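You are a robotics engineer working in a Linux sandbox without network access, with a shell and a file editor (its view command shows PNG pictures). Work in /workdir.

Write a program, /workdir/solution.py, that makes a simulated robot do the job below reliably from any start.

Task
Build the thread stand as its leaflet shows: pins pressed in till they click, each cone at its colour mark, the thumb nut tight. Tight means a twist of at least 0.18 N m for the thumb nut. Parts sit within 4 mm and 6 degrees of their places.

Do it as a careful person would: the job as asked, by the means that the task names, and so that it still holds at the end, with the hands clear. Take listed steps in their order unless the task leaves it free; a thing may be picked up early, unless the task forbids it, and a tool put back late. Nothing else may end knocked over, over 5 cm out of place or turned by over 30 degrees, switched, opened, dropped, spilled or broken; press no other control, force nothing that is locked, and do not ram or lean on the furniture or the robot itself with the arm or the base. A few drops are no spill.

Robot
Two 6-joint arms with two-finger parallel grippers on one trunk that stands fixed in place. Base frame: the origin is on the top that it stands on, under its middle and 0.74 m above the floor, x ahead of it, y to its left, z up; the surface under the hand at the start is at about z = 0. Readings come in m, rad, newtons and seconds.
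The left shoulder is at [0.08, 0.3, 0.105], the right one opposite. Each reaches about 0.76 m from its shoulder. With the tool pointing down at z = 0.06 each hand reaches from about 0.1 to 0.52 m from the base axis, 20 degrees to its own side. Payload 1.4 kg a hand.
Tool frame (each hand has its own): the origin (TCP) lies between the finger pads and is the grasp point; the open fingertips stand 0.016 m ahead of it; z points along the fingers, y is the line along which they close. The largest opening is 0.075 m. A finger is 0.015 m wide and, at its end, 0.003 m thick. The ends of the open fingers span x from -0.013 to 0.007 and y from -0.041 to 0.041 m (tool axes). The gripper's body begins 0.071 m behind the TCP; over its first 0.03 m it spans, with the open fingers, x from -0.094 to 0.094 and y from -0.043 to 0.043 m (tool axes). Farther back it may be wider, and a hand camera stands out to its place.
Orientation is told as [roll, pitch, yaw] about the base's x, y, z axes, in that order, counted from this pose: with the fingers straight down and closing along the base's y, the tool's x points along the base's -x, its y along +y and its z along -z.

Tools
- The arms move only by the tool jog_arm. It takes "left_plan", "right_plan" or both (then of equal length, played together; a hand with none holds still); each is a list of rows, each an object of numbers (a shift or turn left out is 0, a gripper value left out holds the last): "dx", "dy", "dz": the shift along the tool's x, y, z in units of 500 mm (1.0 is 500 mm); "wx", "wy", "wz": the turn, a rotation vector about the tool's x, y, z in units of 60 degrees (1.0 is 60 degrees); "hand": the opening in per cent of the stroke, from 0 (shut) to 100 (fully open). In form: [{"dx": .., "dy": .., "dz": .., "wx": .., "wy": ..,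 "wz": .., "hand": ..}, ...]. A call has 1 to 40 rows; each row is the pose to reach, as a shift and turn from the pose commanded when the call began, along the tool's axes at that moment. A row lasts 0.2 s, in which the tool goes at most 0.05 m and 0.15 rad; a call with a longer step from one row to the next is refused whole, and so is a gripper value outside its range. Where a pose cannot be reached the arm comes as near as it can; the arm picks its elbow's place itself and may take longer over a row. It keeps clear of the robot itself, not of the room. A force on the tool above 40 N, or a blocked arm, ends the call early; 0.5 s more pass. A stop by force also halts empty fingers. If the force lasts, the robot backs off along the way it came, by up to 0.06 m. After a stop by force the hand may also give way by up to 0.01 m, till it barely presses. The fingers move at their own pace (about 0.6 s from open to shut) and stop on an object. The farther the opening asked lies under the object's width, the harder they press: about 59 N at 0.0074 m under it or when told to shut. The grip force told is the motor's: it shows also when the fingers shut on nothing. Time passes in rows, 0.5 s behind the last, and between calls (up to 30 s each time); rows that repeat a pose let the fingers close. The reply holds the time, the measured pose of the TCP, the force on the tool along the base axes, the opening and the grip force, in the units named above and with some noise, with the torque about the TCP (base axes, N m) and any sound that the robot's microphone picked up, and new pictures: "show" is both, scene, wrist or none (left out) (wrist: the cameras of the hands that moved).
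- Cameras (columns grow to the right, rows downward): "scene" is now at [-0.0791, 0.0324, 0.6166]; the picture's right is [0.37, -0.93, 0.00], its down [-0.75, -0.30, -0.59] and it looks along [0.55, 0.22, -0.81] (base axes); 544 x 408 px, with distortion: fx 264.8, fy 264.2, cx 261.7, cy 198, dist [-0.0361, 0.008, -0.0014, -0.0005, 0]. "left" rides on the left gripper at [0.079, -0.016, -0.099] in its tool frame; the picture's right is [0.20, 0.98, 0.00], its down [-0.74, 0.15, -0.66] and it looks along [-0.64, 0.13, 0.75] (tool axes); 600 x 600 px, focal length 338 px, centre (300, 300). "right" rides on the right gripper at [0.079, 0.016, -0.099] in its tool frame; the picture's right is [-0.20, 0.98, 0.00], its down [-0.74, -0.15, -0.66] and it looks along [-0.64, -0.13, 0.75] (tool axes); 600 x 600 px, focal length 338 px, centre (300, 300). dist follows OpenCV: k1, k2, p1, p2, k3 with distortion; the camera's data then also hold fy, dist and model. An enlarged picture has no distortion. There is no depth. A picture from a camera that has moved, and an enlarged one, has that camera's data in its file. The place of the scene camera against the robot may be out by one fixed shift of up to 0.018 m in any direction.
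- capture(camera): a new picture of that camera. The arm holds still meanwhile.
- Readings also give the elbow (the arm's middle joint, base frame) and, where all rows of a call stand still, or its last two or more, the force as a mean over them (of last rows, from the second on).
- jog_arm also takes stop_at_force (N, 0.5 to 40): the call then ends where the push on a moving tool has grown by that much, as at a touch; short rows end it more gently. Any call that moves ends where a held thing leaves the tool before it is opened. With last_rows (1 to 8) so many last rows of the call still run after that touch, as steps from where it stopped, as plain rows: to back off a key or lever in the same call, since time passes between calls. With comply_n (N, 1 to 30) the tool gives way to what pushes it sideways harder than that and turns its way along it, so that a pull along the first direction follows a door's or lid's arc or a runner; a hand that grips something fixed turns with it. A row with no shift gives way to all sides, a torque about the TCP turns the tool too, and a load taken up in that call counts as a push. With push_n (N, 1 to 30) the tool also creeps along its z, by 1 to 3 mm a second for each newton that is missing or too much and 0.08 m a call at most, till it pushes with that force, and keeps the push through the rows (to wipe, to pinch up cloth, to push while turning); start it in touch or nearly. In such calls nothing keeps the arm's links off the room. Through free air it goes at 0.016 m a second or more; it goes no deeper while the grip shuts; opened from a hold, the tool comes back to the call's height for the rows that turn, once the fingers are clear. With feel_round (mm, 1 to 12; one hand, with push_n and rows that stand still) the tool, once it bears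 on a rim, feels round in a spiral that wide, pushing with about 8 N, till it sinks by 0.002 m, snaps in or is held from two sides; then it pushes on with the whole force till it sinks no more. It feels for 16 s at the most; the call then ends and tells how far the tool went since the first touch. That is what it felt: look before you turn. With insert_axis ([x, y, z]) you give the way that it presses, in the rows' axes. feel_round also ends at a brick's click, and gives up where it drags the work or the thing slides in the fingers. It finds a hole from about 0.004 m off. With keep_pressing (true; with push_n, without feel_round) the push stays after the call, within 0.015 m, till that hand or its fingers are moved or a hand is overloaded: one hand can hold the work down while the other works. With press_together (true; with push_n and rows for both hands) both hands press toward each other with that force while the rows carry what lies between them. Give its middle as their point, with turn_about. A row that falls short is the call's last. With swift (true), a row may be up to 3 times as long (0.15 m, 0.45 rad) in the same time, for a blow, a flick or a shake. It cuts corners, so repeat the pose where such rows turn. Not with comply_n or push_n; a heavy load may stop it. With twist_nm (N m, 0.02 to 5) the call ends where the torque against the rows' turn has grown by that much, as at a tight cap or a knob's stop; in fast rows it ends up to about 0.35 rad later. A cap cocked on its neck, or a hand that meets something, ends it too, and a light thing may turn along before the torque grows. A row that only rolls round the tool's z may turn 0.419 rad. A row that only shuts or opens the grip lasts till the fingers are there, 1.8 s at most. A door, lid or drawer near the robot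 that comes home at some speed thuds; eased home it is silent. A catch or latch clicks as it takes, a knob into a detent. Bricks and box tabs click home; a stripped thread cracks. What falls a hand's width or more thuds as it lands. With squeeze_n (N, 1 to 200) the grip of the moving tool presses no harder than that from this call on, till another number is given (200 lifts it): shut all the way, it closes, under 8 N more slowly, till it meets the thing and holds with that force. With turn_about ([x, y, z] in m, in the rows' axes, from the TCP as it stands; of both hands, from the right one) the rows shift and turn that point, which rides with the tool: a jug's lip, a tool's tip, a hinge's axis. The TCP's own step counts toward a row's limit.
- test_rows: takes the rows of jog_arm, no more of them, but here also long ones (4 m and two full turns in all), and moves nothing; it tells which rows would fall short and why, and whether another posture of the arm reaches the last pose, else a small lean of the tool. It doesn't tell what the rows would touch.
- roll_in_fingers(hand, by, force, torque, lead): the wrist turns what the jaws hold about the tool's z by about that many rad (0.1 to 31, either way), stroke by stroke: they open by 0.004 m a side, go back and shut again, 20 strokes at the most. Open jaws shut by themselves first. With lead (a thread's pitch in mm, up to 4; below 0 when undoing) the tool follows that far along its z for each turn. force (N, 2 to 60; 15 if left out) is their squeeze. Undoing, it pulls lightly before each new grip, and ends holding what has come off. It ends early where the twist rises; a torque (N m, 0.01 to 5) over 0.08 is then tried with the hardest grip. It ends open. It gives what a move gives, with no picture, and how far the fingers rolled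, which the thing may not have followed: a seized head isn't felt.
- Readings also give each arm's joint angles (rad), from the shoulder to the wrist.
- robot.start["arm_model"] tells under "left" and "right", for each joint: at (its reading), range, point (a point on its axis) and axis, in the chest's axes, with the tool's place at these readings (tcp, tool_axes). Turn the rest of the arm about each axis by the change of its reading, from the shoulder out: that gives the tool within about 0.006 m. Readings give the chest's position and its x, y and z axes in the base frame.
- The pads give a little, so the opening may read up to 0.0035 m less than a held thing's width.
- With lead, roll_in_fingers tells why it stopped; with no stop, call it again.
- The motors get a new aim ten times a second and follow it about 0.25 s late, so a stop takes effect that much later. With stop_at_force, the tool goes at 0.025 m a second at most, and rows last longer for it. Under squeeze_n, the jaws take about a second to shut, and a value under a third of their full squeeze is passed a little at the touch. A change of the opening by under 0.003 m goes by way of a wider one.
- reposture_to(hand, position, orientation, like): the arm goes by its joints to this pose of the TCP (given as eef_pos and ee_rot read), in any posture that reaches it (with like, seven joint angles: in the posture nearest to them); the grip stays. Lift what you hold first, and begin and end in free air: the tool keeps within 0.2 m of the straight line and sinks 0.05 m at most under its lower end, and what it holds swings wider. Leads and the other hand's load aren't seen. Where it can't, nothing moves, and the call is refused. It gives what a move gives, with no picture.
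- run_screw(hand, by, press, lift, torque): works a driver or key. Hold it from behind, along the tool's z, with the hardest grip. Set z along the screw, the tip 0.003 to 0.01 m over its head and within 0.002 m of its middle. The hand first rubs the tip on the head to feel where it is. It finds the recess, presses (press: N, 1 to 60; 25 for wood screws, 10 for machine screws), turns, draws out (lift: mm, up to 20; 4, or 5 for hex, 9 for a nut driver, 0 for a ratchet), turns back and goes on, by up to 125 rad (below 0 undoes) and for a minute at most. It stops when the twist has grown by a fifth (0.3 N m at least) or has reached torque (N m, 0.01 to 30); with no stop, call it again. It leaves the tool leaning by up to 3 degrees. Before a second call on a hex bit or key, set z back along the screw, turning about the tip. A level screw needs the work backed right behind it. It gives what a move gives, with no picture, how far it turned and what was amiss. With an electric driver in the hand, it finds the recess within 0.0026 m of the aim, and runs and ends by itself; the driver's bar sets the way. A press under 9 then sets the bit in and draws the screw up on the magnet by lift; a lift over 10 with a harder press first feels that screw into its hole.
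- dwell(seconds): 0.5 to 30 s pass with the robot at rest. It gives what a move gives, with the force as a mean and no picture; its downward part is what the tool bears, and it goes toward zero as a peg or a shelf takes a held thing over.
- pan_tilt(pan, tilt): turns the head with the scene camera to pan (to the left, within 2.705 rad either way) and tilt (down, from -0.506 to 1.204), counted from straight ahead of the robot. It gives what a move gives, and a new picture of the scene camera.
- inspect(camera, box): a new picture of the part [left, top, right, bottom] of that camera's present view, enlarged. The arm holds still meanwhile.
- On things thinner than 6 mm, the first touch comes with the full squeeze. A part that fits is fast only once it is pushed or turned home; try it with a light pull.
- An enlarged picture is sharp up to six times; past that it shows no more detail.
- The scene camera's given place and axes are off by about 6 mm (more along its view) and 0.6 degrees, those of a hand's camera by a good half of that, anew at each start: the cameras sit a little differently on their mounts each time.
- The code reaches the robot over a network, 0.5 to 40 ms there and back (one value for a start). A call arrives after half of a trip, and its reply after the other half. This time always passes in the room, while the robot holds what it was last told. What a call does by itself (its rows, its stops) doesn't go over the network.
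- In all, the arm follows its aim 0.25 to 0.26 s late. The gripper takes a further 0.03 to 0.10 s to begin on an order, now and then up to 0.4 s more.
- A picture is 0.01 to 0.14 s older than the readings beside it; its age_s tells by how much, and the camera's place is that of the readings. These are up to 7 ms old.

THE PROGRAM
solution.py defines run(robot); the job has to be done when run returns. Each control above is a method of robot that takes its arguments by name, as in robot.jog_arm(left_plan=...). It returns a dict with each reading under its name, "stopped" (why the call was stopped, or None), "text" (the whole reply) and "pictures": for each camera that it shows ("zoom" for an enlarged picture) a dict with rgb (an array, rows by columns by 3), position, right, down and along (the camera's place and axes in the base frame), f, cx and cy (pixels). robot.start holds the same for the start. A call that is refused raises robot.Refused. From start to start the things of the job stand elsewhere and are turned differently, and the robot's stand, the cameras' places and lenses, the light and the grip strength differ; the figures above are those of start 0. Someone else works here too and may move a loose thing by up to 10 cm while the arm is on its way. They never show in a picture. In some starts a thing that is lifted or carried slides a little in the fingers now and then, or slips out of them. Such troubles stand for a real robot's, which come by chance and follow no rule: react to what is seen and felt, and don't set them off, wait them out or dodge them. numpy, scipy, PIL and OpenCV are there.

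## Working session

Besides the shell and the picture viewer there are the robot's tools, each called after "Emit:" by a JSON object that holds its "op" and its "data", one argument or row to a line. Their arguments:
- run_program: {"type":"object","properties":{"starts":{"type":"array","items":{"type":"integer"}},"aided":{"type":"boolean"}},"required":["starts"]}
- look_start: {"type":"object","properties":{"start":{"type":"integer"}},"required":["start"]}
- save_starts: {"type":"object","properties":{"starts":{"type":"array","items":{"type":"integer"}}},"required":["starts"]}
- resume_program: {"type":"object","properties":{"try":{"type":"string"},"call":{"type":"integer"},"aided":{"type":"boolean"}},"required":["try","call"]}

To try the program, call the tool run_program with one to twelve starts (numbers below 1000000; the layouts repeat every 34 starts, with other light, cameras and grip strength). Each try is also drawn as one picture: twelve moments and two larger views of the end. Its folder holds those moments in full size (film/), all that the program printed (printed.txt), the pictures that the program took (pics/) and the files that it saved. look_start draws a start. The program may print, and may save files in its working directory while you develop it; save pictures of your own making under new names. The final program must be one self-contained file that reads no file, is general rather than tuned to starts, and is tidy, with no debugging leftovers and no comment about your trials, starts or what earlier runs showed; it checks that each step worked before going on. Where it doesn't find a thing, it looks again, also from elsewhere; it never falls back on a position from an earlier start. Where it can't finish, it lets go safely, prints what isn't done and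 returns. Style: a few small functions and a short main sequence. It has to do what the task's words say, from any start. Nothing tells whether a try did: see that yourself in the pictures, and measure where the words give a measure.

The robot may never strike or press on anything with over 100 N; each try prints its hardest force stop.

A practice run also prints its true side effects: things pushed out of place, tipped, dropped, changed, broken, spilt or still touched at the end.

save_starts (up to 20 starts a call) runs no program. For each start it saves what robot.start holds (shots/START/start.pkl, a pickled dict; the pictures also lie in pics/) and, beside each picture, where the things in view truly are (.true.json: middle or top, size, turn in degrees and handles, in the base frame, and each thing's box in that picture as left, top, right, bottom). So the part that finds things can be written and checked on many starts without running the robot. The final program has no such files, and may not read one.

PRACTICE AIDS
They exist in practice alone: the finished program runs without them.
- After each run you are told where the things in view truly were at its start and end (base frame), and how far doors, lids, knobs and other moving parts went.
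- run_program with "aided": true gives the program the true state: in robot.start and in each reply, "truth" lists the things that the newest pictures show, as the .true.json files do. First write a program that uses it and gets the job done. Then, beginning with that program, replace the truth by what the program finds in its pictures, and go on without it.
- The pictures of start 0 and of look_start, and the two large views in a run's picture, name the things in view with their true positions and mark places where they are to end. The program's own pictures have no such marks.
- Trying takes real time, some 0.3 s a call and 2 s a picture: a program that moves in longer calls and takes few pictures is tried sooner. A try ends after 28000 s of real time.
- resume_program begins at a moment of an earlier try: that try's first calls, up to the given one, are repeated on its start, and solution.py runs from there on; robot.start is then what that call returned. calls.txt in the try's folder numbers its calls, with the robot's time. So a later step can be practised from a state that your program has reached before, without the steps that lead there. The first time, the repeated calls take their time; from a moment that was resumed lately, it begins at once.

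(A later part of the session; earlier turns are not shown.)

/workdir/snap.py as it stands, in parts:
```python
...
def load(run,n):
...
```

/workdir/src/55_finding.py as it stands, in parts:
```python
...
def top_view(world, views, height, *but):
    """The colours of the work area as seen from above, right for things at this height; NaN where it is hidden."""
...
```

```bash
cd /workdir && cat src/60_* src/70_*
```

```text
# ---------------------------------------------------------------- taking parts

def lost(world, part):
    """Strikes a part from those that are known, and gives the failure to raise."""
    if part.parent in SIDE:
        world.add(part, world.where(part), [20] * 6)
    world.lose(part)
    return Failed(f"the {part.name} is not where it was")


def straying(world, part):
    """Covariance of a move that a part may have made unseen: in the fingers, in its seat or over the table."""
    if part.parent in SIDE:
        return spread([4, 0.4, 4, 1, 7, 1], inv(world.belief.own(part)) @ pose(PAD))
    if world.base in stack(part.parent):
        return spread([0, 0, 0 if part.fitted else 8, 1.2, 1.2, 1.2])
    level = pose(part.middle, world.where(part)[:3, :3].T)
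    return spread([7, 7, 3, 3, 3, 5] if part.kind in GRIPS else [5, 5, 0, 0, 0, 2], level)


def stack(part):
    """A part after those that carry it."""
    return stack(part.parent) + [part] if isinstance(part, Part) else []


def sight(world, camera, part, beside=None, place=None, radius=None):
    """Measures a part, one beside it and those that carry them in a new picture. Gives the shares of their edges found."""
    view = world.look(camera, world.middle(part) if place is None else place, radius or part.size + 0.035)
    parts = stack(beside) + stack(part.parent)
    parts += [bar for bar in world.all("bar") if bar.parent in parts and bar.fitted and bar is not part] + [part]
    return {each: world.measure(view, each, straying(world, each)) for each in parts}


def seen(world, hand, part):
    """Measures a part with a hand's camera and, unless that shows it well, with the head's."""
    share = sight(world, hand, part)[part] or 0
    if share < 0.65 or part.size > 0.1:
        share = max(share, sight(world, "scene", part)[part] or 0)
    return share >= 0.5


def grasp(world, arm, part, grip, gap):
    """Shuts the fingers on a part, which they centre and square, and checks that they hold it."""
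    T = inv(arm.tool) @ world.where(part)
    arm.shut(SQUEEZE[part.kind])
    if not -0.0055 < arm.width - grip.width < 0.004:
        arm.withdraw(gap + max(grip.width - arm.width, 0))
        raise Failed(f"the fingers missed the {part.name}")
    turns = spins(part, 360)
    errors = six(T @ turns @ grip.pose)
    anchor = nudge(errors[norm(errors[:, 3:], axis=1).argmin()] * [1, 0, 1, 0, 1, 0]) @ inv(grip.pose)
    world.belief.put(part, anchor, [1.5, 0.6, 1.5, 0.8, 2, 0.8], arm.hand, inv(anchor) @ pose(PAD))
    part.astray = part.fitted = False


def check_hold(world, arm, part):
    if arm.width < 0.003:
        raise lost(world, part)


def reach_for(world, arm, part, tool, opening):
    """Brings the open fingers round a part by sight. Tells False if the part is not where the reach was planned for."""
    held = inv(world.where(part)) @ tool
    arm.travel(arm.motors(backed(tool)), opening)
    for _ in range(3):
        if not seen(world, arm.hand, part):
            raise Failed(f"the {part.name} can't be seen") if part.parent in SIDE else lost(world, part)
        goal = world.where(part) @ held
        move = six(inv(tool) @ goal)
        if part.parent not in SIDE and (norm(move[:3]) > 0.008 or norm(move[3:]) > 8 * DEG):
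            return False
        arm.approach(backed(goal, 0.038), backed(goal, 0.02), 0.1)
        if seen(world, arm.hand, part) and norm(arm.miss(backed(world.where(part) @ held, 0.02))) < 0.008:
            goal = world.where(part) @ held
            arm.slide(goal, 0.08, learn=False)
            if 0.003 < norm(arm.miss(goal)) < 0.0065:
                arm.push(goal, np.zeros(3), TIP)
            if norm(arm.miss(goal)) < 0.0035:
                return True
        arm.slide(backed(goal))
    raise Failed(f"the fingers don't get round the {part.name}")


def lift_of(world, part):
    """How far a part must rise to be free, as it may sit on a pin or the mast, or in the socket."""
    low = world.where(part)[:3, 3]
    tops = [point(world.where(spike), 2 * spike.middle) for spike in world.all("pin") + world.all("mast") if spike.fitted]
    tops.append(point(world.where(world.base), SOCKET_TOP * UP))
    return max([LIFT] + [top[2] - low[2] + 0.02 for top in tops if norm((top - low)[:2]) < 0.015])


def ways_to_take(world, part, hand):
    """For each grip: the cost of taking a part with it, the tool's pose, and the gap that the open fingers leave."""
    if part.parent in SIDE:
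        return np.array([0 if part.parent == hand else np.inf]), None, None
    ways = [ways_to_hold(world, part, hand, world.where(part), gap, lift_of(world, part)) for gap in (TAKING_GAP, NARROW_GAP)]
    narrow = ways[1][0] + 2 < ways[0][0]
    return (np.where(narrow, ways[1][0] + 2, ways[0][0]), np.where(narrow[:, None, None], ways[1][1], ways[0][1]),
            np.where(narrow, NARROW_GAP, TAKING_GAP))


def take(world, hand, part, later_costs):
    """Picks a part up with the grip that costs least, now and later."""
    arm = use(world, hand)
    for _ in range(4):
        if part.parent == hand:
            return
        costs, tools, gaps = ways_to_take(world, part, hand)
        best = (costs + later_costs).argmin()
        grip, rise = GRIPS[part.kind][best], lift_of(world, part)
        if not np.isfinite((costs + later_costs)[best]):
            break
        if reach_for(world, arm, part, tools[best], grip.width + gaps[best]):
            grasp(world, arm, part, grip, gaps[best])
            arm.slide(shifted(arm.tool, rise * UP), 0.15, learn=False)
            check_hold(world, arm, part)
            seen(world, hand, part)
            return
    raise Failed(f"found no way to take the {part.name}")


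# ---------------------------------------------------------------- changing the grip: by the table, or from hand to hand

def resting_places(world, part, hand, wanted):
    """Free places for a part, from which a hand can take it with a wanted grip, each with the cost of that."""
    spots = np.random.default_rng(0).permutation(np.mgrid[0.1:0.39:0.02, -0.6:0.61:0.02, 0:1].reshape(3, -1).T)
    spots[:, 2] = ground(world, spots)
    level = (ground(world, spots[:, None] + (part.size + 0.012) * ring(12)) == spots[:, 2:]).all(1)
    room = distance(spots + 0.005 * UP, world.solids(part, *world.all("rack"), *world.all("board")))
    room = np.minimum(room, norm(spots[:, None] - world.clutter, axis=-1).min(1, initial=1) - 0.012)
    far = norm((spots[:, None] - [shoulder(hand), shoulder(OTHER[hand])])[..., :2], axis=-1)
    merit = np.minimum(room, 0.11) - 0.3 * abs(far - 0.36).mean(1) - 9 * (~level | (room < part.size + 0.02) | (far[:, 0] > 0.58))
    picked = []
    while len(picked) < 8 and merit.max() > -1:
        picked.append(spots[merit.argmax()])
        merit[norm(spots - picked[-1], axis=1) < 0.09] = -9
    flat = [T for T in stances(part) if tilt(T) < 0.1 or abs(tilt(T) - 1.65) < 0.15]
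    for poses in ([shifted(flat[0], spot) for spot in picked], [shifted(T, spot) for T in flat[1::len(flat) // 7 + 1] for spot in picked[:4]]):
        yield [(retaking_cost(world, part, T, wanted), T) for T in poses]


def retaking_cost(world, part, T, wanted):
    return min((ways_to_hold(world, part, hand, T, TAKING_GAP, LIFT, among=GRIPS[part.kind])[0] + wanted[hand]).min()
               if np.isfinite(wanted[hand]).any() else np.inf for hand in SIDE)


def ways_to_put(world, part, hand, places):
    """For each grip: the least cost of putting a part at one of some places, and the tool's pose."""
    costs, tools = zip(*(ways_to_hold(world, part, hand, T, LEAVING_GAP, LIFT) for _, T in places))
    costs = np.array(costs) + [[cost] for cost, _ in places]
    return costs.min(0), np.array(tools)[costs.argmin(0), np.arange(costs.shape[1])]


def put_down(world, arm, part, places):
    costs, tools = ways_to_put(world, part, arm.hand, places)
    if not np.isfinite(costs[0]):
        raise Failed(f"found no place for the {part.name}")
    place = tools[0] @ world.belief.own(part)
    arm.travel(arm.motors(shifted(tools[0], LIFT * UP)))
    check_hold(world, arm, part)
    sight(world, arm.hand, part)
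    sight(world, "scene", part)
    tool = place @ inv(world.belief.own(part))
    arm.approach(shifted(tool, 0.03 * UP), shifted(tool, 0.014 * UP), 0.1)
    arm.slide(shifted(tool, -0.003 * UP), 0.06, learn=False)
    check_hold(world, arm, part)
    world.add(part, place, [4, 4, 1, 1, 1, 5])
    arm.withdraw(LEAVING_GAP)
    if not seen(world, arm.hand, part):
        raise lost(world, part)


def by_table(world, part, hand, wanted):
    """Puts a part where it can be taken with a wanted grip. Tells False if there is no such way."""
    for places in resting_places(world, part, hand, wanted):
        places = [place for place in places if np.isfinite(place[0])]
        costs = ways_to_put(world, part, hand, places)[0] if places else np.inf
        if np.isfinite(costs + ways_to_take(world, part, hand)[0]).any():
            take(world, hand, part, costs)
            put_down(world, world.arms[hand], part, places)
            return True
    return False


def meetings(world, part, hand, wanted):
    """For each grip of the giving hand, the ways to hand a part over: cost, its pose, the taker's grip and tool."""
    random, other = np.random.default_rng(0), OTHER[hand]
    poses = nudge(random.normal([0.26, 0, 0.26, 0, 0, 0], [0.05, 0.07, 0.05, 0.9, 0.9, 0], (3000, 6)))
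    poses = poses @ spin(random.uniform(-np.pi, np.pi, 3000)) @ pose(-part.middle)
    points = carry(poses, part.balls[:, :3])
    poses = poses[np.minimum(distance(points, world.solids(part)), points[..., 2]).min(1) > 0.06]

    def costs_of(side, held):
        return posture_costs(inverse(side, np.array([poses @ held, backed(poses @ held)])), 0.2)

    def balls_of(side, held, width):
        balls = hand_balls(side, width)
        return carry(held, balls[:, :3]), balls[:, 3]

    takers = [(GRIPS[part.kind][k], held, wanted[k] + costs_of(other, held) + 0.4 * tilt(poses) ** 2)
              for k in np.argsort(wanted)[:10] if np.isfinite(wanted[k]) for held in spins(part, 8) @ GRIPS[part.kind][k].pose]
    for grip in choices(world, part, hand):
        giving, giver, ways = costs_of(hand, grip.pose), balls_of(hand, grip.pose, grip.width + LEAVING_GAP / 2), []
        for taking, held, costs in takers:
            gap = min(ball_gaps(*giver, *balls_of(other, held, taking.width + more)) for more in (0, TAKING_GAP))
            ways += [(giving[m] + costs[m] + 0.012 / gap, poses[m], taking, held) for m in np.argsort(giving + costs)[:3]
                     if gap > 0.005 and np.isfinite(giving[m] + costs[m])]
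        yield sorted(ways, key=lambda way: way[0])


def by_hand(world, part, hand, wanted):
    """Passes a part to the other hand, which takes it with a wanted grip. Tells False if there is no such way."""
    giver, taker = world.arms[hand], world.arms[OTHER[hand]]
    costs = np.array([ways[0][0] if ways else np.inf for ways in meetings(world, part, hand, wanted[taker.hand])])
    if not np.isfinite(costs + ways_to_take(world, part, hand)[0]).any():
        return False
    take(world, hand, part, costs)
    for _, T, grip, held in next(meetings(world, part, hand, wanted[taker.hand])):
        q = {hand: giver.motors(T @ inv(world.belief.own(part))), taker.hand: taker.motors(T @ held)}
        (ours, our_radii), (theirs, their_radii) = (world.balls(side, q[side]) for side in q)
        apart = min(ball_gaps(ours[:LINKS], LINK_RADII, theirs, their_radii), ball_gaps(theirs[:LINKS], LINK_RADII, ours, our_radii))
        if min(apart, *(clearance(world, side, q[side][None], world.solids(side, part))[0] for side in q)) > 0.025:
            giver.travel(q[hand])
            check_hold(world, giver, part)
            seen(world, hand, part)
            reach_for(world, taker, part, world.where(part) @ held, grip.width + TAKING_GAP)
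            grasp(world, taker, part, grip, TAKING_GAP)
            giver.withdraw(LEAVING_GAP)
            check_hold(world, taker, part)
            seen(world, taker.hand, part)
            return True
    raise Failed(f"found no place to hand the {part.name} over")


# ---------------------------------------------------------------- fitting parts

# The leaflet's steps: what carries each part, and the heights (mm) on that at which the part first meets it,
# is surely on its way, is let go, and comes to rest.
STEPS = {"pin": ("base", 18, 15.5, 7, 7), "dish": ("pin", 96, 90.5, 12, 12), "holder": ("pin", 96, 90.5, 33, 16),
         "cone": ("pin", 96, 90.5, 16, 16), "mast": ("base", 35, 28, 7, 7), "bar": ("mast", 225, 209, 205, 205),
         "nut": ("mast", 225, 222.5, 219, 219)}
HOVER = 0.028


class Seat:
    """The place of one part on the stand."""

    def __init__(self, world, kind, support, x=0.0, colour=None):
        self.world, self.support, self.name = world, support, Part(kind, colour).name
        heights = np.array(STEPS[kind][1:]) * MM
        self.local, self.visited = pose((x, 0, heights[-1])), False
        self.depth, self.started_at, self.let_go_at = heights[:-1] - heights[-1]

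    def at(self, height=0.0):
        return self.world.where(self.support) @ self.local @ pose(height * UP)

    def offset(self, part):
        return (inv(self.at()) @ self.world.where(part))[:3, 3]

    def holds(self, part):
        T = inv(self.at()) @ self.world.where(part)
        turned = abs(wrap(heading(T[:3, 0]), np.pi)) if part.kind in SPINS else 0
        return norm(point(T, part.middle) - part.middle) < 0.004 and tilt(T) < 5 * DEG and turned < 7 * DEG

    @property
    def filled(self):
        return any(part.fitted and part.name == self.name and norm(self.offset(part)) < 0.02 for part in self.world.parts)

    def ways(self, part, hand, among=None):
        """For each grip: the cost of fitting a part with it, and the tool's pose when it lets go."""
        return ways_to_hold(self.world, part, hand, self.at(self.let_go_at), LEAVING_GAP, self.depth - self.let_go_at + 0.02,
                            self.at(self.depth)[:3, 3], among)


class Fitting:
    """Takes a held part to its seat."""

    def __init__(self, world, part, seat):
        self.world, self.part, self.seat, self.arm = world, part, seat, use(world, part.parent)
        costs, tools = seat.ways(part, self.arm.hand)
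        if not np.isfinite(costs[0]):
            raise Failed(f"the {part.name} can't be fitted as it is held")
        self.turned = pose(R=(inv(seat.at()) @ tools[0] @ world.belief.own(part))[:3, :3])
        self.aside, self.cameras, seat.visited = np.zeros(6), [self.arm.hand, "scene"], True

    def tool_at(self, height):
        return self.seat.at(height) @ nudge(self.aside) @ self.turned @ inv(self.world.belief.own(self.part))

    @property
    def height(self):
        return self.seat.offset(self.part)[2]

    def look(self):
        """Measures the part and its seat together."""
        check_hold(self.world, self.arm, self.part)
        place = self.seat.at(self.seat.depth)[:3, 3]
        shares = [sight(self.world, camera, self.part, self.seat.support, place, 0.075) for camera in self.cameras]
        on_base = [each[self.world.base] for each in shares if each[self.world.base] is not None]
        if len(on_base) > 1 and max(on_base) < 0.4:
            raise lost(self.world, self.world.base)
        if max(each[self.part] or 0 for each in shares) < 0.45:
            self.part.astray = True
            raise Failed(f"the {self.part.name} has shifted in the fingers")

    def unsettle(self):
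        """The pins and the mast have some play, so they may lean another way after a touch."""
        if self.seat.support.fitted:
            self.world.belief.fade(self.seat.support, 1, 0.5 * straying(self.world, self.seat.support))

    def push(self, force):
        self.arm.push(self.tool_at(self.height - 0.001), -force * UP, self.world.belief.own(self.part)[:3, 3])

    def hover(self):
        heights = self.seat.depth + np.linspace(HOVER, 0.016, 5)
        q = self.world.belief.motors(self.arm.hand, np.array([self.tool_at(height) for height in heights]))
        self.arm.travel(self.arm.motors(self.tool_at(heights[np.minimum(leeway(q), 0.04).argmax()])))
        if self.part.size > 0.1:
            sight(self.world, "scene", self.part, self.seat.support)
        self.look()

    def call_helper(self):
        """Lets the free hand's camera look on."""
        helper, place = OTHER[self.arm.hand], self.seat.at(self.seat.depth + 0.008)[:3, 3]
        if helper not in self.cameras and watch(self.world, helper, place, self.part, self.seat.support):
            self.cameras.append(helper)
            self.look()

    def aim(self):
        """Lines the part up just over its seat, then comes down the same way, and deeper."""
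        arm, depth = self.arm, self.seat.depth
        for _ in range(3):
            arm.approach(self.tool_at(depth + 0.019), self.tool_at(depth + 0.008))
            self.look()
            miss = arm.miss(self.tool_at(depth + 0.008), self.world.belief.own(self.part)[:3, 3])
            if norm(miss * [1, 1, 0.5]) < 0.0025:
                break
        arm.approach(self.tool_at(depth + 0.014), self.tool_at(self.seat.started_at - 0.0035), learn=False)

    def feel(self):
        """Pushes lightly if the part isn't on its way yet. One that has to go in square is twisted to and fro."""
        for twist in (0, 3, -3) if self.part.kind in SPINS else (0,):
            before = np.inf
            while self.seat.started_at - 0.0015 < self.height < before - 0.002:
                before, self.aside[5] = self.height, twist * DEG
                self.push(3)

    def enter(self):
        """Gets the part started on its seat; after a miss it tries a little to one side or another."""
        missed_by = np.zeros(2)
        for misses, aside in enumerate(np.vstack([np.zeros((3, 3)), 0.0012 * ring(4), 0.0024 * ring(6)])):
            if misses == (0 if self.part.kind == "mast" else 2):
                self.call_helper()
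            self.aside = np.pad(aside[:2] - 0.0007 * missed_by / max(norm(missed_by), 0.001), (0, 4))
            self.aim()
            self.feel()
            self.look()
            missed_by = self.seat.offset(self.part)[:2]
            if self.height < self.seat.started_at and norm(missed_by) < 0.006:
                self.aside[:2] = 0
                return
            self.arm.slide(shifted(self.arm.tool, (self.seat.depth + 0.018 - self.height) * UP), 0.1, learn=False)
            self.world.belief.fade(self.part, 1, 0.1 * straying(self.world, self.part))
            self.unsettle()
        raise Failed(f"the {self.part.name} doesn't go on")

    def lower(self):
        """Takes the part down as far as it goes, and a pin on till it clicks."""
        self.arm.heard = ""
        self.arm.slide(self.tool_at(self.seat.let_go_at - 0.001), 0.12, learn=False)
        for force in {"pin": (7, 12, 16, 20), "mast": (4, 8, 12)}.get(self.part.kind, (2, 4)):
            if "snap" in self.arm.heard if self.part.kind == "pin" else self.height < self.seat.let_go_at + 0.002:
                return
            self.push(force)
        if self.part.kind == "pin" and "snap" not in self.arm.heard:
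            raise Failed("the pin doesn't click")
        if self.height > max(self.seat.let_go_at + 0.006, self.seat.started_at - 0.015):
            raise Failed(f"the {self.part.name} doesn't go down")

    def let_go(self):
        """Leaves the part and checks that it sits in its place, if need be from two sides. A pin's click has told that."""
        world, part, seat, hand = self.world, self.part, self.seat, self.arm.hand
        world.add(part, seat.local @ self.turned, [1, 1, 0.2 if part.kind == "pin" else 3, 1.5, 1.5, 2], seat.support)
        part.fitted = part.kind == "pin"
        self.arm.withdraw(LEAVING_GAP)
        self.unsettle()
        found = seen(world, hand, part)
        if not (part.fitted or found and seat.holds(part)):
            watch(world, hand, world.middle(part), part, seat.support)
            shares = [sight(world, camera, part, radius=0.13)[part] or 0 for camera in (hand, "scene")]
            if max(shares) < 0.5 and not found:
                raise lost(world, part)
            if not seat.holds(part):
                raise Failed(f"the {part.name} doesn't sit in its place")
        part.fitted = True


def fit(world, part, seat):
    fitting = Fitting(world, part, seat)
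    fitting.hover()
    fitting.enter()
    fitting.lower()
    fitting.let_go()


# ---------------------------------------------------------------- tightening the nut

PITCH, NUT_HOME, TIGHT = 0.001, 0.213, 0.22


def ways_to_turn(world, nut, hand):
    """For each grip on the nut: the angle of the longest clockwise stroke, and the tool's pose where it begins."""
    turned, solids = world.where(nut) @ spins(nut, 36)[::-1], world.solids(hand, nut)
    home = shifted(turned, (NUT_HOME - nut.anchor[2, 3]) * UP)
    for grip in GRIPS["nut"]:
        costs = sum(hold_costs(world, nut, hand, T @ grip.pose, grip, TAKING_GAP, 0.005, solids) for T in (turned, home))
        counts = np.isfinite(np.cumsum([np.roll(costs, -k)[:16] for k in range(36)], axis=1)).sum(1)
        yield (counts.max() - 1) * 10 * DEG, turned[counts.argmax()] @ grip.pose, hand


def swing(arm, axis, held, angle, **options):
    """Takes the tool, whose pose in the frame of an axis is held, round that to an angle. Gives the twist it meets."""
    tools = axis @ spin(np.linspace(six(arm.tool @ inv(axis @ held))[5], angle, 12)) @ held
    try:
        arm.follow((arm.world.belief.motors(arm.hand, tools), 0.85), learn=False, **options)
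    except Stopped as stop:
        if "torque" not in str(stop):
            raise
        return np.inf
    return arm.twist


def tighten(world):
    """Runs the nut down till two strokes in a row meet a twist that is well over that of a stroke with open fingers."""
    nut, width, hard_strokes = world.all("nut")[0], GRIPS["nut"][0].width, 0
    sweep, tool, hand = max((way for hand in SIDE for way in ways_to_turn(world, nut, hand)), key=lambda way: way[0])
    arm, held = use(world, hand), inv(world.where(nut)) @ tool
    world.belief.doubt(nut, [0.5, 0.5, 2, 0, 0, 0])
    if sweep < 20 * DEG or not reach_for(world, arm, nut, tool, width + TAKING_GAP):
        raise Failed("found no way to turn the nut")
    idle = swing(arm, world.where(nut), held, -sweep)
    for stroke in range(int(9 * 2 * np.pi / sweep)):
        swing(arm, world.where(nut), held, 0)
        arm.shut(45)
        if abs(arm.width - width) > 0.005:
            arm.withdraw(width + LEAVING_GAP - arm.width)
            raise Failed("the fingers missed the nut")
        twist = swing(arm, world.where(nut), held, -sweep, force=-2 * UP * (stroke < 3), twist_nm=TIGHT + 0.15)
        hard_strokes = hard_strokes + 1 if twist > idle + TIGHT else 0
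        nut.anchor[2, 3] = max(nut.anchor[2, 3] - PITCH * sweep / (2 * np.pi), NUT_HOME)
        if hard_strokes == 2:
            arm.withdraw(LEAVING_GAP)
            world.belief.doubt(nut, [0, 0, 2, 0, 0, 0])
            if seen(world, hand, nut) and world.belief.own(nut)[2, 3] > NUT_HOME + 0.003:
                raise Failed("the nut sticks above the bar")
            return
        arm.open(width + 0.02)
    raise Failed("the nut doesn't get tight")


def square_up(world):
    """The nut drags the bar and the mast round within their play. Turns them back till the bar runs along the base."""
    bar = world.all("bar")[0]
    for _ in range(3):
        park(world)
        for part in (bar.parent, bar):
            world.belief.doubt(part, [0, 0, 0, 0.5, 0.5, 2.5])
        sight(world, "scene", bar)
        skew = wrap(heading((inv(world.where(world.base)) @ world.where(bar))[:3, 0]), np.pi)
        if abs(skew) < 3.5 * DEG:
            return
        ways = [(*way, hand) for hand in SIDE
                for way in zip(*ways_to_hold(world, bar, hand, world.where(bar), TAKING_GAP, 0, among=BAR_ENDS), BAR_ENDS)]
        cost, tool, grip, hand = min(ways, key=lambda way: way[0])
        if np.isfinite(cost) and reach_for(world, world.arms[hand], bar, tool, grip.width + TAKING_GAP):
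            arm, T = world.arms[hand], world.where(bar)
            arm.shut(12)
            arm.slide(T @ spin(-0.8 * skew) @ inv(T) @ arm.tool, 0.05, learn=False)
            arm.withdraw(LEAVING_GAP)
    raise Failed("the bar stays askew")
```

```bash
cd /workdir && cat src/80_* dev/trace.py dev/top.py mock.py snap.py sm.sh lg.sh ed.py mk.sh lib.py
```

```text
# ---------------------------------------------------------------- the job

ANY_GRIP = {hand: np.zeros(1) for hand in SIDE}


def get_ready(world):
    """Parks the arms, finds everything, and lets both hands take their bearings."""
    for hand, arm in world.arms.items():
        world.measure_fingers(world.view(hand, world.pictures[hand]))
        arm.relax()
        raised = pose(arm.tool[:3, 3] + 0.05 * UP, turn(1, -0.2) @ arm.tool[:3, :3])
        arm.follow(([world.belief.motors(hand, raised), TUCKED, PARKED[hand]], 0.8), learn=False)
    overview(world)
    for slab in (world.all("base") + world.all("rack") + world.all("board"))[:1]:
        for hand, side in SIDE.items():
            use(world, hand).travel(TUCKED + [heading(world.middle(slab) - shoulder(hand)) - 0.4 * side, 0, 0, 0, 0, 0])
            take_bearings(world, hand)
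    search(world)
    if world.base not in world.parts:
        raise Failed("the base is nowhere to be seen")


def read_marks(world):
    """Notes the colour of the mark beside each of the base's holes, as the head's camera or else a hand's shows it."""
    base, tints = world.base, np.zeros((len(THREAD), len(HOLES)))
    patch = np.mgrid[-0.016:0.017:0.004, -0.007:0.008:0.002, 0:1].reshape(3, -1).T
    for camera in ("scene", *SIDE):
        park(world)
        if camera in SIDE:
            watch(world, camera, point(world.where(base), (0, MARK_Y, SOCKET_TOP)))
        view = world.look(camera, world.middle(base), 0.18)
        if (world.measure(view, base, straying(world, base)) or 0) > 0.5:
            marks = carry(world.where(base), np.vstack([patch + (x, MARK_Y, BASE_TOP) for x in HOLES]))
            hue, saturation, _ = view.colours(view.pixels(carry(inv(world.belief.camera(view)), marks))).T
            alike = [abs(wrap(hue - PAINT[colour][0], 360)) < 25 for colour in THREAD]
            tints = np.maximum(tints, (alike * saturation * world.in_sight(view, base)(marks)).reshape(*tints.shape, -1).mean(2))
            holes, colours = linear_sum_assignment(tints.T, maximize=True)
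            if np.sort(tints[colours, holes])[1] > 0.1:
                world.colours = [list(THREAD)[k] for k in colours]
                return
    world.lose(base)
    raise Failed("the colour marks can't be read")


def seats_for(world, kind):
    """The seats of a step, those first that lie farthest from the arm that is nearest to its parts."""
    supports = [part for part in world.all(STEPS[kind][0]) if part.fitted or part is world.base]
    supports.sort(key=lambda support: world.belief.own(support)[0, 3])
    colours = world.colours if kind == "cone" else [None] * len(supports)
    seats = [Seat(world, kind, support, x, colour) for support, colour in zip(supports, colours)
             for x in (HOLES if kind == "pin" else [0])]
    hand = nearest_hand(sum(map(world.middle, world.all(kind)), np.zeros(3)))
    return sorted(seats, key=lambda seat: -norm(seat.at()[:3, 3] - shoulder(hand)))


def change_grip(world, taking, wanted):
    """Brings one of some parts a step nearer to a wanted grip; taking has the costs for each part and hand."""
    for part, hand in sorted(taking, key=lambda key: taking[key].min()):
        means = (by_hand, by_table) if part.kind in ("pin", "mast", "bar") and wanted is not ANY_GRIP else (by_table, by_hand)
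        if np.isfinite(taking[part, hand]).any() and any(way(world, part, hand, wanted) for way in means):
            return
    hand = nearest_hand(world.middle(part))
    if part.parent is None and watch(world, use(world, hand).hand, world.middle(part), part) and not seen(world, hand, part):
        raise lost(world, part)
    raise Failed(f"found no way to bring the {part.name}")


def advance(world, seat):
    """Does the next thing toward filling a seat: clears the base, changes the grip on a part, or fits one."""
    loose = [part for part in world.parts if part.kind in GRIPS and not part.fitted]
    for part in loose:
        if part.parent not in SIDE and any(part.name == each.name != "pin" and each.holds(part) for each in world.seats):
            part.fitted = True
            return
    first = [part for part in loose if part.parent in SIDE] or [part for part in loose if ground(world, world.middle(part)) == BASE_TOP]
    parts = first[:1] or [part for part in loose if part.name == seat.name]
    if not parts:
        raise Failed(f"no {seat.name} is to be seen")
    taking = {(part, hand): ways_to_take(world, part, hand)[0] for part in parts for hand in SIDE}
    if parts[0].name != seat.name or parts[0].astray:
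        return change_grip(world, taking, ANY_GRIP)
    fitting = {hand: seat.ways(parts[0], hand)[0] for hand in SIDE}
    part, hand = min(taking, key=lambda key: (taking[key] + fitting[key[1]]).min())
    if not np.isfinite(taking[part, hand] + fitting[hand]).any():
        detours = world.random.uniform(40, 43, len(GRIPS[part.kind])) if world.troubles > 1 else np.inf
        return change_grip(world, taking, {hand: np.minimum(seat.ways(part, hand, GRIPS[part.kind])[0], detours) for hand in SIDE})
    take(world, hand, part, fitting[hand])
    fit(world, part, seat)


def get_clear(world):
    """Frees the hands from what they were at: a held part rises, and empty fingers open and draw back."""
    for arm in world.arms.values():
        with suppress(Failed):
            if arm.load:
                check_hold(world, arm, arm.load)
                if lift_of(world, arm.load) > LIFT or world.where(arm.load)[2, 3] < LIFT:
                    arm.slide(shifted(arm.tool, lift_of(world, arm.load) * UP), 0.12, learn=False)
        with suppress(Failed):
            if not arm.load and clearance(world, arm.hand, arm.q[None], world.solids(arm.hand))[0] < 0.008:
                arm.withdraw(LEAVING_GAP)


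def attempt(world, name, action, *details):
    """Does an action and tells whether it worked. If not, it gets the hands clear and looks for what is lost."""
    try:
        action(world, *details)
        world.troubles = 0
        return True
    except Failed as trouble:
        print(f"Trouble with the {name}: {trouble}.")
    world.troubles += 1
    for arm in world.arms.values():
        arm.mishaps.append(arm.q)
    get_clear(world)
    with suppress(Failed):
        search(world)
    return False


def insist(world, name, action):
    if not any(attempt(world, name, action) for _ in range(4)):
        raise Failed(f"the trouble with the {name} lasts")


def fill(world, seats):
    """Fills some seats. One that gives trouble again and again waits for the others."""
    for _ in range(9 + 4 * len(seats)):
        seats = [seat for seat in seats if not seat.filled]
        if not seats:
            return
        if not attempt(world, seats[0].name, advance, seats[0]) and world.troubles % 3 == 0:
            seats.append(seats.pop(0))
    raise Failed(f"the {seats[0].name} could not be fitted")


def screw_down(world):
    """Tightens the nut, which is first put on again if it has come off."""
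    fill(world, world.seats)
    tighten(world)


def stand_back(world):
    """Puts down what the hands still hold, and parks them."""
    for arm in world.arms.values():
        with suppress(Failed):
            if arm.load:
                by_table(world, arm.load, arm.hand, ANY_GRIP)
    with suppress(Failed):
        park(world)


def run(robot):
    world, last_steps = World(robot), ["tightening the nut", "squaring the bar"]
    try:
        get_ready(world)
        insist(world, "colour marks", read_marks)
        for kind in STEPS:
            world.seats += seats_for(world, kind)
            fill(world, world.seats)
        for name, action in (("nut", screw_down), ("bar", square_up)):
            insist(world, name, action)
            del last_steps[0]
        print("The thread stand is built.")
    except Failed as trouble:
        undone = [f"fitting the {part.name}" for kind in STEPS for part in world.kit if part.kind == kind and not part.fitted]
        print(f"Giving up, as {trouble}. Not done: {', '.join(undone + last_steps)}.")
    stand_back(world)
# ---- development tracing (not part of the final program)
import pickle,time,os,traceback
np.set_printoptions(precision=1,suppress=True,linewidth=250)
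LOG=open('log.txt','w');MD=np.repeat([MM,DEG],3);os.makedirs('ov',exist_ok=True)
FITS=open('fits.pkl','wb')
ST=dict(clock=0,n=0,truth={},reply=None)
def log(*a): print('%6.1f'%ST['clock'],*a,file=LOG,flush=True)
_note=World.note
def note(s,r):
    ST['clock']=r['clock'];ST['reply']=r
    for k in r:
        if not k.startswith(('left_','right_')) and 'allow a turn' not in k and k not in('clock','text','pictures','truth','chest position','chest axes','head pan, tilt','arm_model') and r[k]: log('  !',k,r[k])
    if r['clock']>2300: raise RuntimeError('too long')
    return _note(s,r)
World.note=note
def overlay(W,v,p,c,rows=None):
    if not hasattr(v,'ov'): v.ov=(255*(np.arange(256)/255)**.75).astype('u1')[v.rgb]
    P=W.belief.where(p,v.joints);T=inv(W.belief.camera(v))@P;rows=p.edges(inv(T)[:3,3]);rows=rows[W.in_sight(v,p)(carry(P,rows[:,:3]))]
    for u in v.pixels(carry(T,rows[:,:3])): cv2.circle(v.ov,(int((u[0]-.5)*16),int((u[1]-.5)*16)),10,c,-1,cv2.LINE_AA,4)
    cv2.imwrite('ov/%03d.jpg'%v.id,v.ov[...,::-1],[1,92]);return len(rows)
_measure=World.measure
def measure(s,v,p,*a,**k):
    rel=lambda:inv(s.belief.camera(v))@s.belief.where(p,v.joints)@pose(p.middle)
    T0=rel();sh=_measure(s,v,p,*a,**k)
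    if sh is not None or not ST.get('quiet'):
        n=overlay(s,v,p,(0,255,0) if (sh or 0)>=.5 else (255,0,0));log(f'  see#{v.id} {v.name} {p.name} share {sh or 0:.2f} of {n} d',six(inv(T0)@rel())/MD)
    if sh and sh>.4: pickle.dump((v.id,v.name,v.f,v.centre,p.kind,p.colour,rel()@pose(-p.middle),sh),FITS);FITS.flush()
    return sh
World.measure=measure
def traced_call(owner,name):
    f=owner[name] if isinstance(owner,dict) else getattr(owner,name)
    def g(*a,**k):
        log(name,*[x.name if isinstance(x,Part) else x.hand if isinstance(x,Arm) else x for x in a if isinstance(x,(Part,Arm,str))])
        try: return f(*a,**k)
        except Failed as e: log(' FAIL in',name,e);raise
    if isinstance(owner,dict): owner[name]=g
    else: setattr(owner,name,g)
_slide=Arm.slide
def slide(s,T,*a,**k):
    m=s.miss(T);_slide(s,T,*a,**k);log('  slide',m/MM,'miss',s.miss(T)/MM,'lead',(s.command-s.q)*1e3,'F',np.array(ST['reply'][s.hand+'_ft_force']),'w %.1f'%(s.width*1e3))
Arm.slide=slide
_push=Arm.push
def push(s,T,F,*a,**k):
    _push(s,T,F,*a,**k);r=ST['reply'];w=np.r_[r[s.hand+'_ft_force'],r[s.hand+'_ft_torque']]
    log('  push',F,'miss',s.miss(T)/MM,'lead',(s.command-s.q)*1e3,'F',w[:3],'tau*10',jacobian(s.hand,s.q).T@w*10)
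Arm.push=push
_shut=Arm.shut
def shut(s,f): _shut(s,f);log('  shut w %.1f'%(s.width*1e3),ST['reply'][s.hand+'_finger_force'])
Arm.shut=shut
traced_call(Arm,'travel')
for n in 'take reach_for grasp fit by_hand by_table put_down find get_ready read_marks advance get_clear tighten search fill watch square_up'.split():
    if n in globals(): traced_call(globals(),n)
_vi=View.__init__
def vi(s,name,picture,*a,**k): _vi(s,name,picture,*a,**k);s.picture=picture
View.__init__=vi

for n in 'hover aim enter lower let_go'.split(): traced_call(Fitting,n)
_app=Arm.approach
def approach(s,st,T,*a,**k):
    _app(s,st,T,*a,**k);log('  approach miss',s.miss(T)/MM,'lead',(s.command-s.q)*1e3)
Arm.approach=approach
_look=Fitting.look
def look(s,*c): _look(s,*c);log('  offset',s.seat.offset(s.part)/MM,'rot',six(inv(s.seat.at()@s.turned)@s.world.where(s.part))[3:]/DEG,true_of(s.world,s.part if s.part.kind!='nut' else s.seat.support))
Fitting.look=look
_fpush=Fitting.push
def fpush(s,f): _fpush(s,f);log('  height %.1f'%(s.height/MM))
Fitting.push=fpush
TN={'dish':'cone dish','holder':'cone holder','pin':'spool pin','mast':'steel mast','bar':'thread guide bar','nut':'thumb nut','base':'thread stand base'}
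def true_of(W,p):
    c=[t for t in ST['truth'] if (p.colour or '') in t['name'] and p.kind in t['name'].split()[-1]]
    if not c: return ''
    m=point(W.where(p),{'pin':(0,0,.048),'dish':(0,0,.0065),'holder':(0,0,.02),'cone':(0,0,.055),'mast':(0,0,.1125),'bar':(0,0,.004),'nut':(0,0,.0075),'base':(0,-.008,.0175)}[p.kind])
    t=min(c,key=lambda t:norm(m-t['centre']));return 'TRUE %s tilt %s yaw %s est-true %s'%(np.array(t['centre'])/MM,t.get('tilt'),t.get('yaw'),(m-t['centre'])/MM)
class Spy:
    def __init__(s,r): s.r=r;s.start=r.start;s.Refused=r.Refused;s.n=0
    def __getattr__(s,k):
        def f(**a):
            r=getattr(s.r,k)(**a);s.n+=1;ST['clock']=r.get('clock',ST['clock'])
            if r.get('truth'): ST['truth']=[t for t in (r['truth'] if isinstance(r['truth'],list) else r['truth'].get('things',[])) if 'centre' in t]
            return r
        return f
_lg=Fitting.let_go
def let_go(s):
    try: _lg(s)
    finally:
        if s.part in s.world.parts: log('  SEATED',s.part.name,s.seat.offset(s.part)/MM,true_of(s.world,s.part))
Fitting.let_go=let_go
_confirm=confirm
def confirm(W,v,p,l):
    r=_confirm(W,v,p,l)
    if r and p.kind in TN or r and p.colour: log('  FOUND',p.name,W.middle(p)/MM,'tilt %.0f'%(tilt(W.where(p))/DEG),true_of(W,p))
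    return r
_print=print
def print(*a,**k):
    if 'file' not in k: log('PRINT',*a)
    if 'file' in k or isinstance(a[0],str): _print(*a,**k)
_run=run
def run(robot):
    try: _run(Spy(robot))
    except RuntimeError as e: _print(e)
    except Exception: _print(traceback.format_exc()[-1200:])
    _print('clock %.0f'%ST['clock'])
_gc=get_clear
def get_clear(W):
    ST['troubles']=ST.get('troubles',0)+1
    if ST['troubles']>ST.get('most',7): raise RuntimeError('enough')
    _gc(W)
_wl=World.look
def wlook(W,*a,**k):
    v=_wl(W,*a,**k);ST['n']+=1;v.id=ST['n'];B=W.belief;ix=lambda p:W.kit.index(p) if isinstance(p,Part) else p
    cv2.imwrite('ov/%03d_raw.jpg'%v.id,v.rgb[...,::-1],[1,97,cv2.IMWRITE_JPEG_SAMPLING_FACTOR,cv2.IMWRITE_JPEG_SAMPLING_FACTOR_444]);bare=lambda P:{k:(x if k!='rgb' else x.shape) for k,x in P.items()}
    L=np.linalg.cholesky(B.P+1e-13*np.eye(len(B.P)))
    pickle.dump(dict(name=v.name,pic=bare(v.picture),pics={k:bare(x) for k,x in W.pictures.items()},joints=W.joints,widths=W.widths,mounts=W.mounts,x=B.x,L=L[np.tril_indices(len(L))].astype('f4'),slots={ix(k):x for k,x in B.slots.items()},last=B.last_seen_from,
        parts=[ix(p) for p in W.parts],kit=[(ix(p.parent),p.anchor,p.astray,p.fitted) for p in W.kit]),open('ov/%03d.pkl'%v.id,'wb'))
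    return v
World.look=wlook

def tops(): return [(t['name'][-4:],t['yaw'],t['tilt']) for t in ST['truth'] if t['name'][-4:] in(' bar','mast','base',' nut')]
_sw=swing
def swing(arm,ax,h,an,**k):
    r=_sw(arm,ax,h,an,**k)
    if an: log('  swing %.0f %.2f'%(an/DEG,r),tops(),'w %.1f'%(arm.width/MM))
    return r
_sq=square_up
def square_up(W):
    log('TIGHT',tops())
    try: _sq(W)
    finally: log('TIGHT squared %.1f'%(wrap(heading((inv(W.where(W.base))@W.where(W.all('bar')[0]))[:3,0]),np.pi)/DEG),tops())
# kinematic stand-in for the robot: checks planning on the true layouts
import lib,lay,copy,traceback,io,contextlib
from lib import *
from s1 import NAMES
class Mock:
    class Refused(Exception): pass
    def __init__(s,n):
        s.start=pickle.load(open(f'shots/{n}/start.pkl','rb'));s.T={h:read_pose(s.start,h) for h in SIDE};s.w={h:.075 for h in SIDE};s.t=0;s.want=0;s.tw=0
    def rep(s):
        r=dict(stopped=None,heard='snap')
        for h in SIDE: r[h+'_eef_pos']=s.T[h][:3,3];r[h+'_ee_rot']=Rotation.from_matrix(s.T[h][:3,:3]@DOWN).as_euler('xyz');r[h+'_grip_width']=s.w[h];r[h+'_ft_torque']=[0,0,s.tw]
        return r
    def reposture_to(s,**k): return s.rep()
    def jog_arm(s,**k):
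        if 'twist_nm' in k: s.tw+=.05
        for h in SIDE:
            for r in k.get(h+'_plan',[])[-1:]:
                s.t+=.5+.2*len(k[h+'_plan']);s.T[h]=s.T[h]@nudge(np.array([r.get(a,0) for a in('dx','dy','dz','wx','wy','wz')])*np.repeat([.5,60*DEG],3))
                if 'hand' in r: s.w[h]=r['hand']*.00075 or s.want-.002
        return s.rep()
def truth(n):
    T={(t['name'],tuple(t['centre'])):t for t in lay.things(n)}
    for f in glob.glob(f'runs/*_start{n}/out.pkl'):
        o=pickle.load(open(f,'rb'))
        for t in o.get('truth',[]) if isinstance(o,dict) else []:
            if not any(k[0]==t['name'] and norm(np.subtract(k[1],t['centre']))<.02 for k in T): T[t['name'],tuple(t['centre'])]=t
    return list(T.values())
def setup(n):
    R=Mock(n);W=World(R);T=truth(n);rng=np.random.default_rng(n);nm=lambda t:NAMES.get(t['name'],t['name'].replace('thread ',''))
    m=[t for t in T if nm(t)=='mast'][0]['centre'];ry=m[1]+.085;rx=m[0]-.11;e=[.1]*6;K=lambda k:[p for p in W.kit if p.name==k and p not in W.parts][0]
    rack=W.add(K('rack'),pose((rx,ry,0)),e);W.add(K('board'),pose((rx,ry+.65,0)),e)
    b=[t for t in T if nm(t)=='base'][0];W.add(W.base,pose([*b['centre'][:2],0],turn(2,b['yaw']*DEG))@pose((0,.008,0)),e)
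    for p in RACK_PINS: W.add(K('pin'),pose(p),e,rack)
    W.add(K('mast'),pose(RACK_MAST,turn(2,np.pi/2)),e,rack);W.add(K('bar'),pose(RACK_BAR),e,rack)
    for t in T:
        if nm(t).split()[-1] in('cone','dish','holder','nut'):
            p=K(nm(t));Rm=turn(2,t['yaw']*DEG)@turn(0,t['tilt']*DEG*SIGN)
            W.add(p,pose(t['centre'],Rm)@pose(-p.middle),e)
    for p in missing(W):
        for k in range(999):
            c=np.array([rx,ry+.65,0])+rng.normal(size=3)*[.025,.025,0] if p.kind=='nut' else np.array([rng.uniform(.15,.5),ry+rng.uniform(-.2,.2),0]) if p.kind=='holder' else np.array([rng.uniform(.3,.52),ry+rng.uniform(.6,.85),0])
            c[2]=ground(W,c)
            if distance(c+.008*UP,W.solids(*W.all('board'),rack))>.035 and (ground(W,c+.02*ring(8))==c[2]).all(): break
        W.add(p,pose(c),e)
    for h,a in W.arms.items(): R.T[h]=forward(h,PARKED[h]);W.note(R.rep());a.command=a.q.copy();W.colours=list(THREAD)
    return R,W
import os;SIGN=int(os.environ.get('SIGN',1))
def play(n):
    R,W=setup(n);ev=[]
    lib.sight=lambda w,c,p,b=None,*a:{e:1. for e in stack(b)+stack(p)}
    lib.read_marks=lambda w:list(THREAD);lib.screw_on=lambda f:(f.enter(),f.lower(),ev.append('sweep%.0f'%(ways_to_turn(W,f.part,f.arm.hand,f.seat.at(),.01)[2][0]/DEG)))
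    def g(w,a,p,grip,gap): R.want=grip.width;ev.append(a.hand[0].upper()+(p.colour[0] if p.colour else p.kind[0]).lower()+'%.0f'%(np.arctan2(-grip.pose[2,0],-grip.pose[2,2])/DEG)+'n'*bool(gap<.01));return grasp(w,a,p,grip,gap)
    lib.grasp=g;lib.put_down=lambda *a:(put_down(*a),ev.append('PUT'));lib.by_hand=lambda *a:by_hand(*a) and not ev.append('HAND')
    t0=time.time();out=io.StringIO()
    for k in STEPS:
        try:
            with contextlib.redirect_stdout(out): W.seats+=seats_for(W,k);fill(W,W.seats)
        except Failed as e: ev.append('GIVEUP');break
    print(n,'%.0f/%.0fs'%(time.time()-t0,R.t),' '.join(ev),list(dict.fromkeys(l[17:] for l in out.getvalue().splitlines())) or '',flush=True);return W
if __name__=='__main__':
    lib.friction=lambda h,q:np.full(np.shape(q),1e-5)
    for n in sys.argv[1:]:
        try: play(int(n))
        except Exception: print(n,traceback.format_exc()[-700:])
import lib
from lib import *
def load(run,n):
    d=f'/workdir/runs/{run}/ov/{n:03d}';S=pickle.load(open(d+'.pkl','rb'))
    class R: start=pickle.load(open('/workdir/shots/0/start.pkl','rb'))
    W=World(R);B=W.belief;ob=lambda i:W.kit[i] if isinstance(i,int) else i
    W.joints,W.widths,W.mounts,B.x,B.last_seen_from=S['joints'],S['widths'],S['mounts'],S['x'],S['last'];B.slots={ob(k):x for k,x in S['slots'].items()}
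    L=np.zeros((len(B.x),)*2);L[np.tril_indices(len(L))]=S['L'];B.P=L@L.T;W.parts=[ob(i) for i in S['parts']]
    for p,(a,b,c,e) in zip(W.kit,S['kit']): p.parent,p.anchor,p.astray,p.fitted=ob(a),b,c,e
    W.pictures={k:{**x,'rgb':np.zeros(x['rgb'],'u1')} for k,x in S['pics'].items()}
    for a in W.arms.values(): a.command=a.q.copy()
    return W,W.view(S['name'],{**S['pic'],'rgb':cv2.imread(d+'_raw.jpg')[...,::-1].copy()})
def draw(W,v,p,P=None,im=None,c=(0,255,0)):
    im=(255*(np.arange(256)/255)**.75).astype('u1')[v.rgb] if im is None else im
    P=W.belief.where(p,v.joints) if P is None else P;T=inv(W.belief.camera(v))@P;rows=p.edges(inv(T)[:3,3]);rows=rows[W.in_sight(v,p)(carry(P,rows[:,:3]))]
    dots(im,v.pixels(carry(T,rows[:,:3])),c);return im
#!/bin/bash
# short summary of a run
for r in "$@"; do echo "== $r"; awk '/ aim$/{n++} /SEATED/{sub(/TRUE.*tilt/,"t"); sub(/est-true.*/,""); sub(/SEATED/,"S"); print $0, "x" n; n=0} /PRINT [A-Z]| ! heard [^s]| ! stopped stopped|put_down|by_hand| ! .*reach|TIGHT/{print}' runs/$r/log.txt | sed 's/  */ /g; s/PRINT Trouble with the//; s/; the commanded.*//' | cut -c1-130; done
#!/bin/bash
# lg.sh RUN T0 T1 [grep -v pattern]
awk -v a=$2 -v b=$3 '$1>=a && $1<=b' runs/$1/log.txt | grep -v "${4:-@@@}" | grep -v " travel\| advance\|share 0.00 of [0-9] " | sed 's/lead \[[^]]*\]//; s/tau.*//; s/  */ /g; s/\[ /[/g; s/ \]/]/g' | cut -c1-150
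import glob
def rep(n,a,b):
    p=glob.glob(f'/workdir/src/{n}_*.py')[0] if isinstance(n,int) else n;s=open(p).read()
    assert s.count(a)==1,(s.count(a),a);open(p,'w').write(s.replace(a,b))
def cut(n,a,z,b):
    "replace from a up to (not including) z; z=None: to the end"
    p=glob.glob(f'/workdir/src/{n}_*.py')[0] if isinstance(n,int) else n;s=open(p).read()
    assert s.count(a)==1,(s.count(a),a);i=s.index(a);j=len(s) if z is None else s.index(z,i+1);open(p,'w').write(s[:i]+b+s[j:])
#!/bin/bash
cd /workdir; cat src/[0-9][0-9]_*.py "$@" > solution.py; python3 -c "import ast;ast.parse(open('solution.py').read())"; wc -l solution.py
import glob,pickle,time,json,sys
for f in sorted(glob.glob('/workdir/src/[0-9][0-9]_*.py')):
    exec(compile(open(f).read(),f,'exec'))
from mont import mont
np.set_printoptions(precision=2,suppress=True,linewidth=200)
def read(r,h): return pose(r[h+'_eef_pos'],Rotation.from_euler('xyz',r[h+'_ee_rot']).as_matrix()@DOWN)
def dots(im,px,c=(255,0,0),k=1):
    for u in np.asarray(px).reshape(-1,2): cv2.circle(im,(int((u[0]*k-.5)*16),int((u[1]*k-.5)*16)),12,c,-1,cv2.LINE_AA,4)
MD=np.repeat([MM,DEG],3)
```

```bash
cd /workdir && ls runs | tail -14 && ls runs/024_start40 && ls shots | tr '\n' ' ' && cat lay.py s1.py | head -60; df -h /workdir | tail -1
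```

```text
023_start59
023_start61
024_start39
024_start40
024_start41
024_start42
024_start43
024_start45
024_start46
024_start56
024_start57
024_start59
024_start68
024_start69
calls.txt
film
film.png
fits.pkl
log.txt
ov
pics
printed.txt
solution.py
0 1 10 11 12 13 14 15 16 17 18 19 2 20 21 22 23 24 25 26 27 28 29 3 30 31 32 33 4 5 6 7 8 9 import json,pickle
def things(s):
    T={}
    for c in ['scene','left','right']:
        for t in json.load(open(f'shots/{s}/pics/000_{c}.true.json'))['things']:
            T[(t['name'],tuple(t['centre']))]=t
    return list(T.values())
if __name__=='__main__':
  ab={'thread stand base':'BASE','cone dish':'d','cone holder':'h','steel mast':'M','thread guide bar':'bar','spool pin':'p','thumb nut':'nut'}
  sz={}
  for s in range(34):
    T=sorted(things(s),key=lambda t:ab.get(t['name'],'c'+t['name']))
    o=[]
    for t in T:
        sz.setdefault(t['name'],set()).add(tuple(t['size']))
        n=ab.get(t['name'],t['name'][:3])
        if n in('p','bar') and t['tilt']==0: continue
        c=t['centre']
        o.append(f"{n}({c[0]*100:.0f},{c[1]*100:.0f}"+(f" y{t['yaw']:.0f}" if n in('BASE',) or t['tilt']>3 else '')+(f" T{t['tilt']} z{c[2]*1000:.0f}" if t['tilt']>1 else '')+")")
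    print(s,' '.join(o))
  print(sz)
from w1 import *
NAMES={'thread stand base':'base','cone dish':'dish','cone holder':'holder','steel mast':'mast','thread guide bar':'bar','spool pin':'pin','thumb nut':'nut','fittings board':'rack','cone board':'board'}
import lay
def job_parts(): return [Part(k) for k in('base','rack','board')]+[Part('cone',c) for c in THREAD]+[Part(k) for k in['holder']*4+['dish']*4+['nut']+['pin']*4+['mast','bar']]
def report(W,s,truth):
    o=''
    for p in W.parts:
        T=W.where(p);c=point(T,p.middle);ts=[t for t in truth if NAMES.get(t['name'],t['name'].replace('thread ',''))==p.name]
        t=min(ts,key=lambda t:norm(c-t['centre']),default=None)
        if t is None or norm(c-t['centre'])>.025 or abs(tilt(T)/DEG-t['tilt'])>8 or t['tilt']>5: o+=f" {p.name}({c[0]*100:.0f},{c[1]*100:.0f} T{tilt(T)/DEG:.0f}"+(f"/{t['tilt']} e{norm(c-t['centre'])*1e3:.0f})" if t else '?)')
    return o
if __name__=='__main__':
  for d in sys.argv[1:]:
    s=int(d.split('start')[1]);o=pickle.load(open(f'{d}/out.pkl','rb'));r=R();r.start=o['start'];W=World(r)
    W.joints=o.get('joints') or {h:np.array([-.5*k,-.8,1.9,.2,0,1.5*k]) for h,k in SIDE.items()}
    V=[W.view('scene',p) for p in o['tiles'] if 'dist' not in p];t0=time.time()
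    miss=find(W,V,job_parts());miss=find(W,V,miss)
    print(s,'%.0fs'%(time.time()-t0),'MISSING',[p.name for p in miss],report(W,s,o.get('truth',[])+lay.things(s%34)),flush=True)
    mont([overlay(W,v,W.parts) for v in V[:9]],3,out=f'/tmp/s{s}.png')
/dev/vda        252G   13G   69G  16% /
```

```bash
cd /workdir && cat > a.py <<'E'
from snap import *
import sys
ims=[]
for run in sys.argv[1:]:
    # first overview = pictures 1..10; world from a later snapshot
    W,_=load(run,45)
    V=[]
    for n in range(1,11):
        w,v=load(run,n);V.append(v)
    hsv=top_view(W,V,0.0);bad=np.isnan(hsv[...,0])
    rgb=cv2.cvtColor(np.nan_to_num(hsv).astype('f4'),cv2.COLOR_HSV2RGB);rgb=(np.clip(rgb*.8,0,1)*255).astype('u1');rgb[bad]=(0,60,60)
    ims.append(rgb[::-1,::-1])
while len(ims)%3: ims.append(ims[0]*0)
cv2.imwrite('m.png',np.vstack([np.hstack(ims[i:i+3]) for i in range(0,len(ims),3)])[...,::-1])
E
export OMP_NUM_THREADS=1 OPENBLAS_NUM_THREADS=1; python3 a.py $(ls runs | grep -E '^02[34]_')
```

```text
(no output)
```

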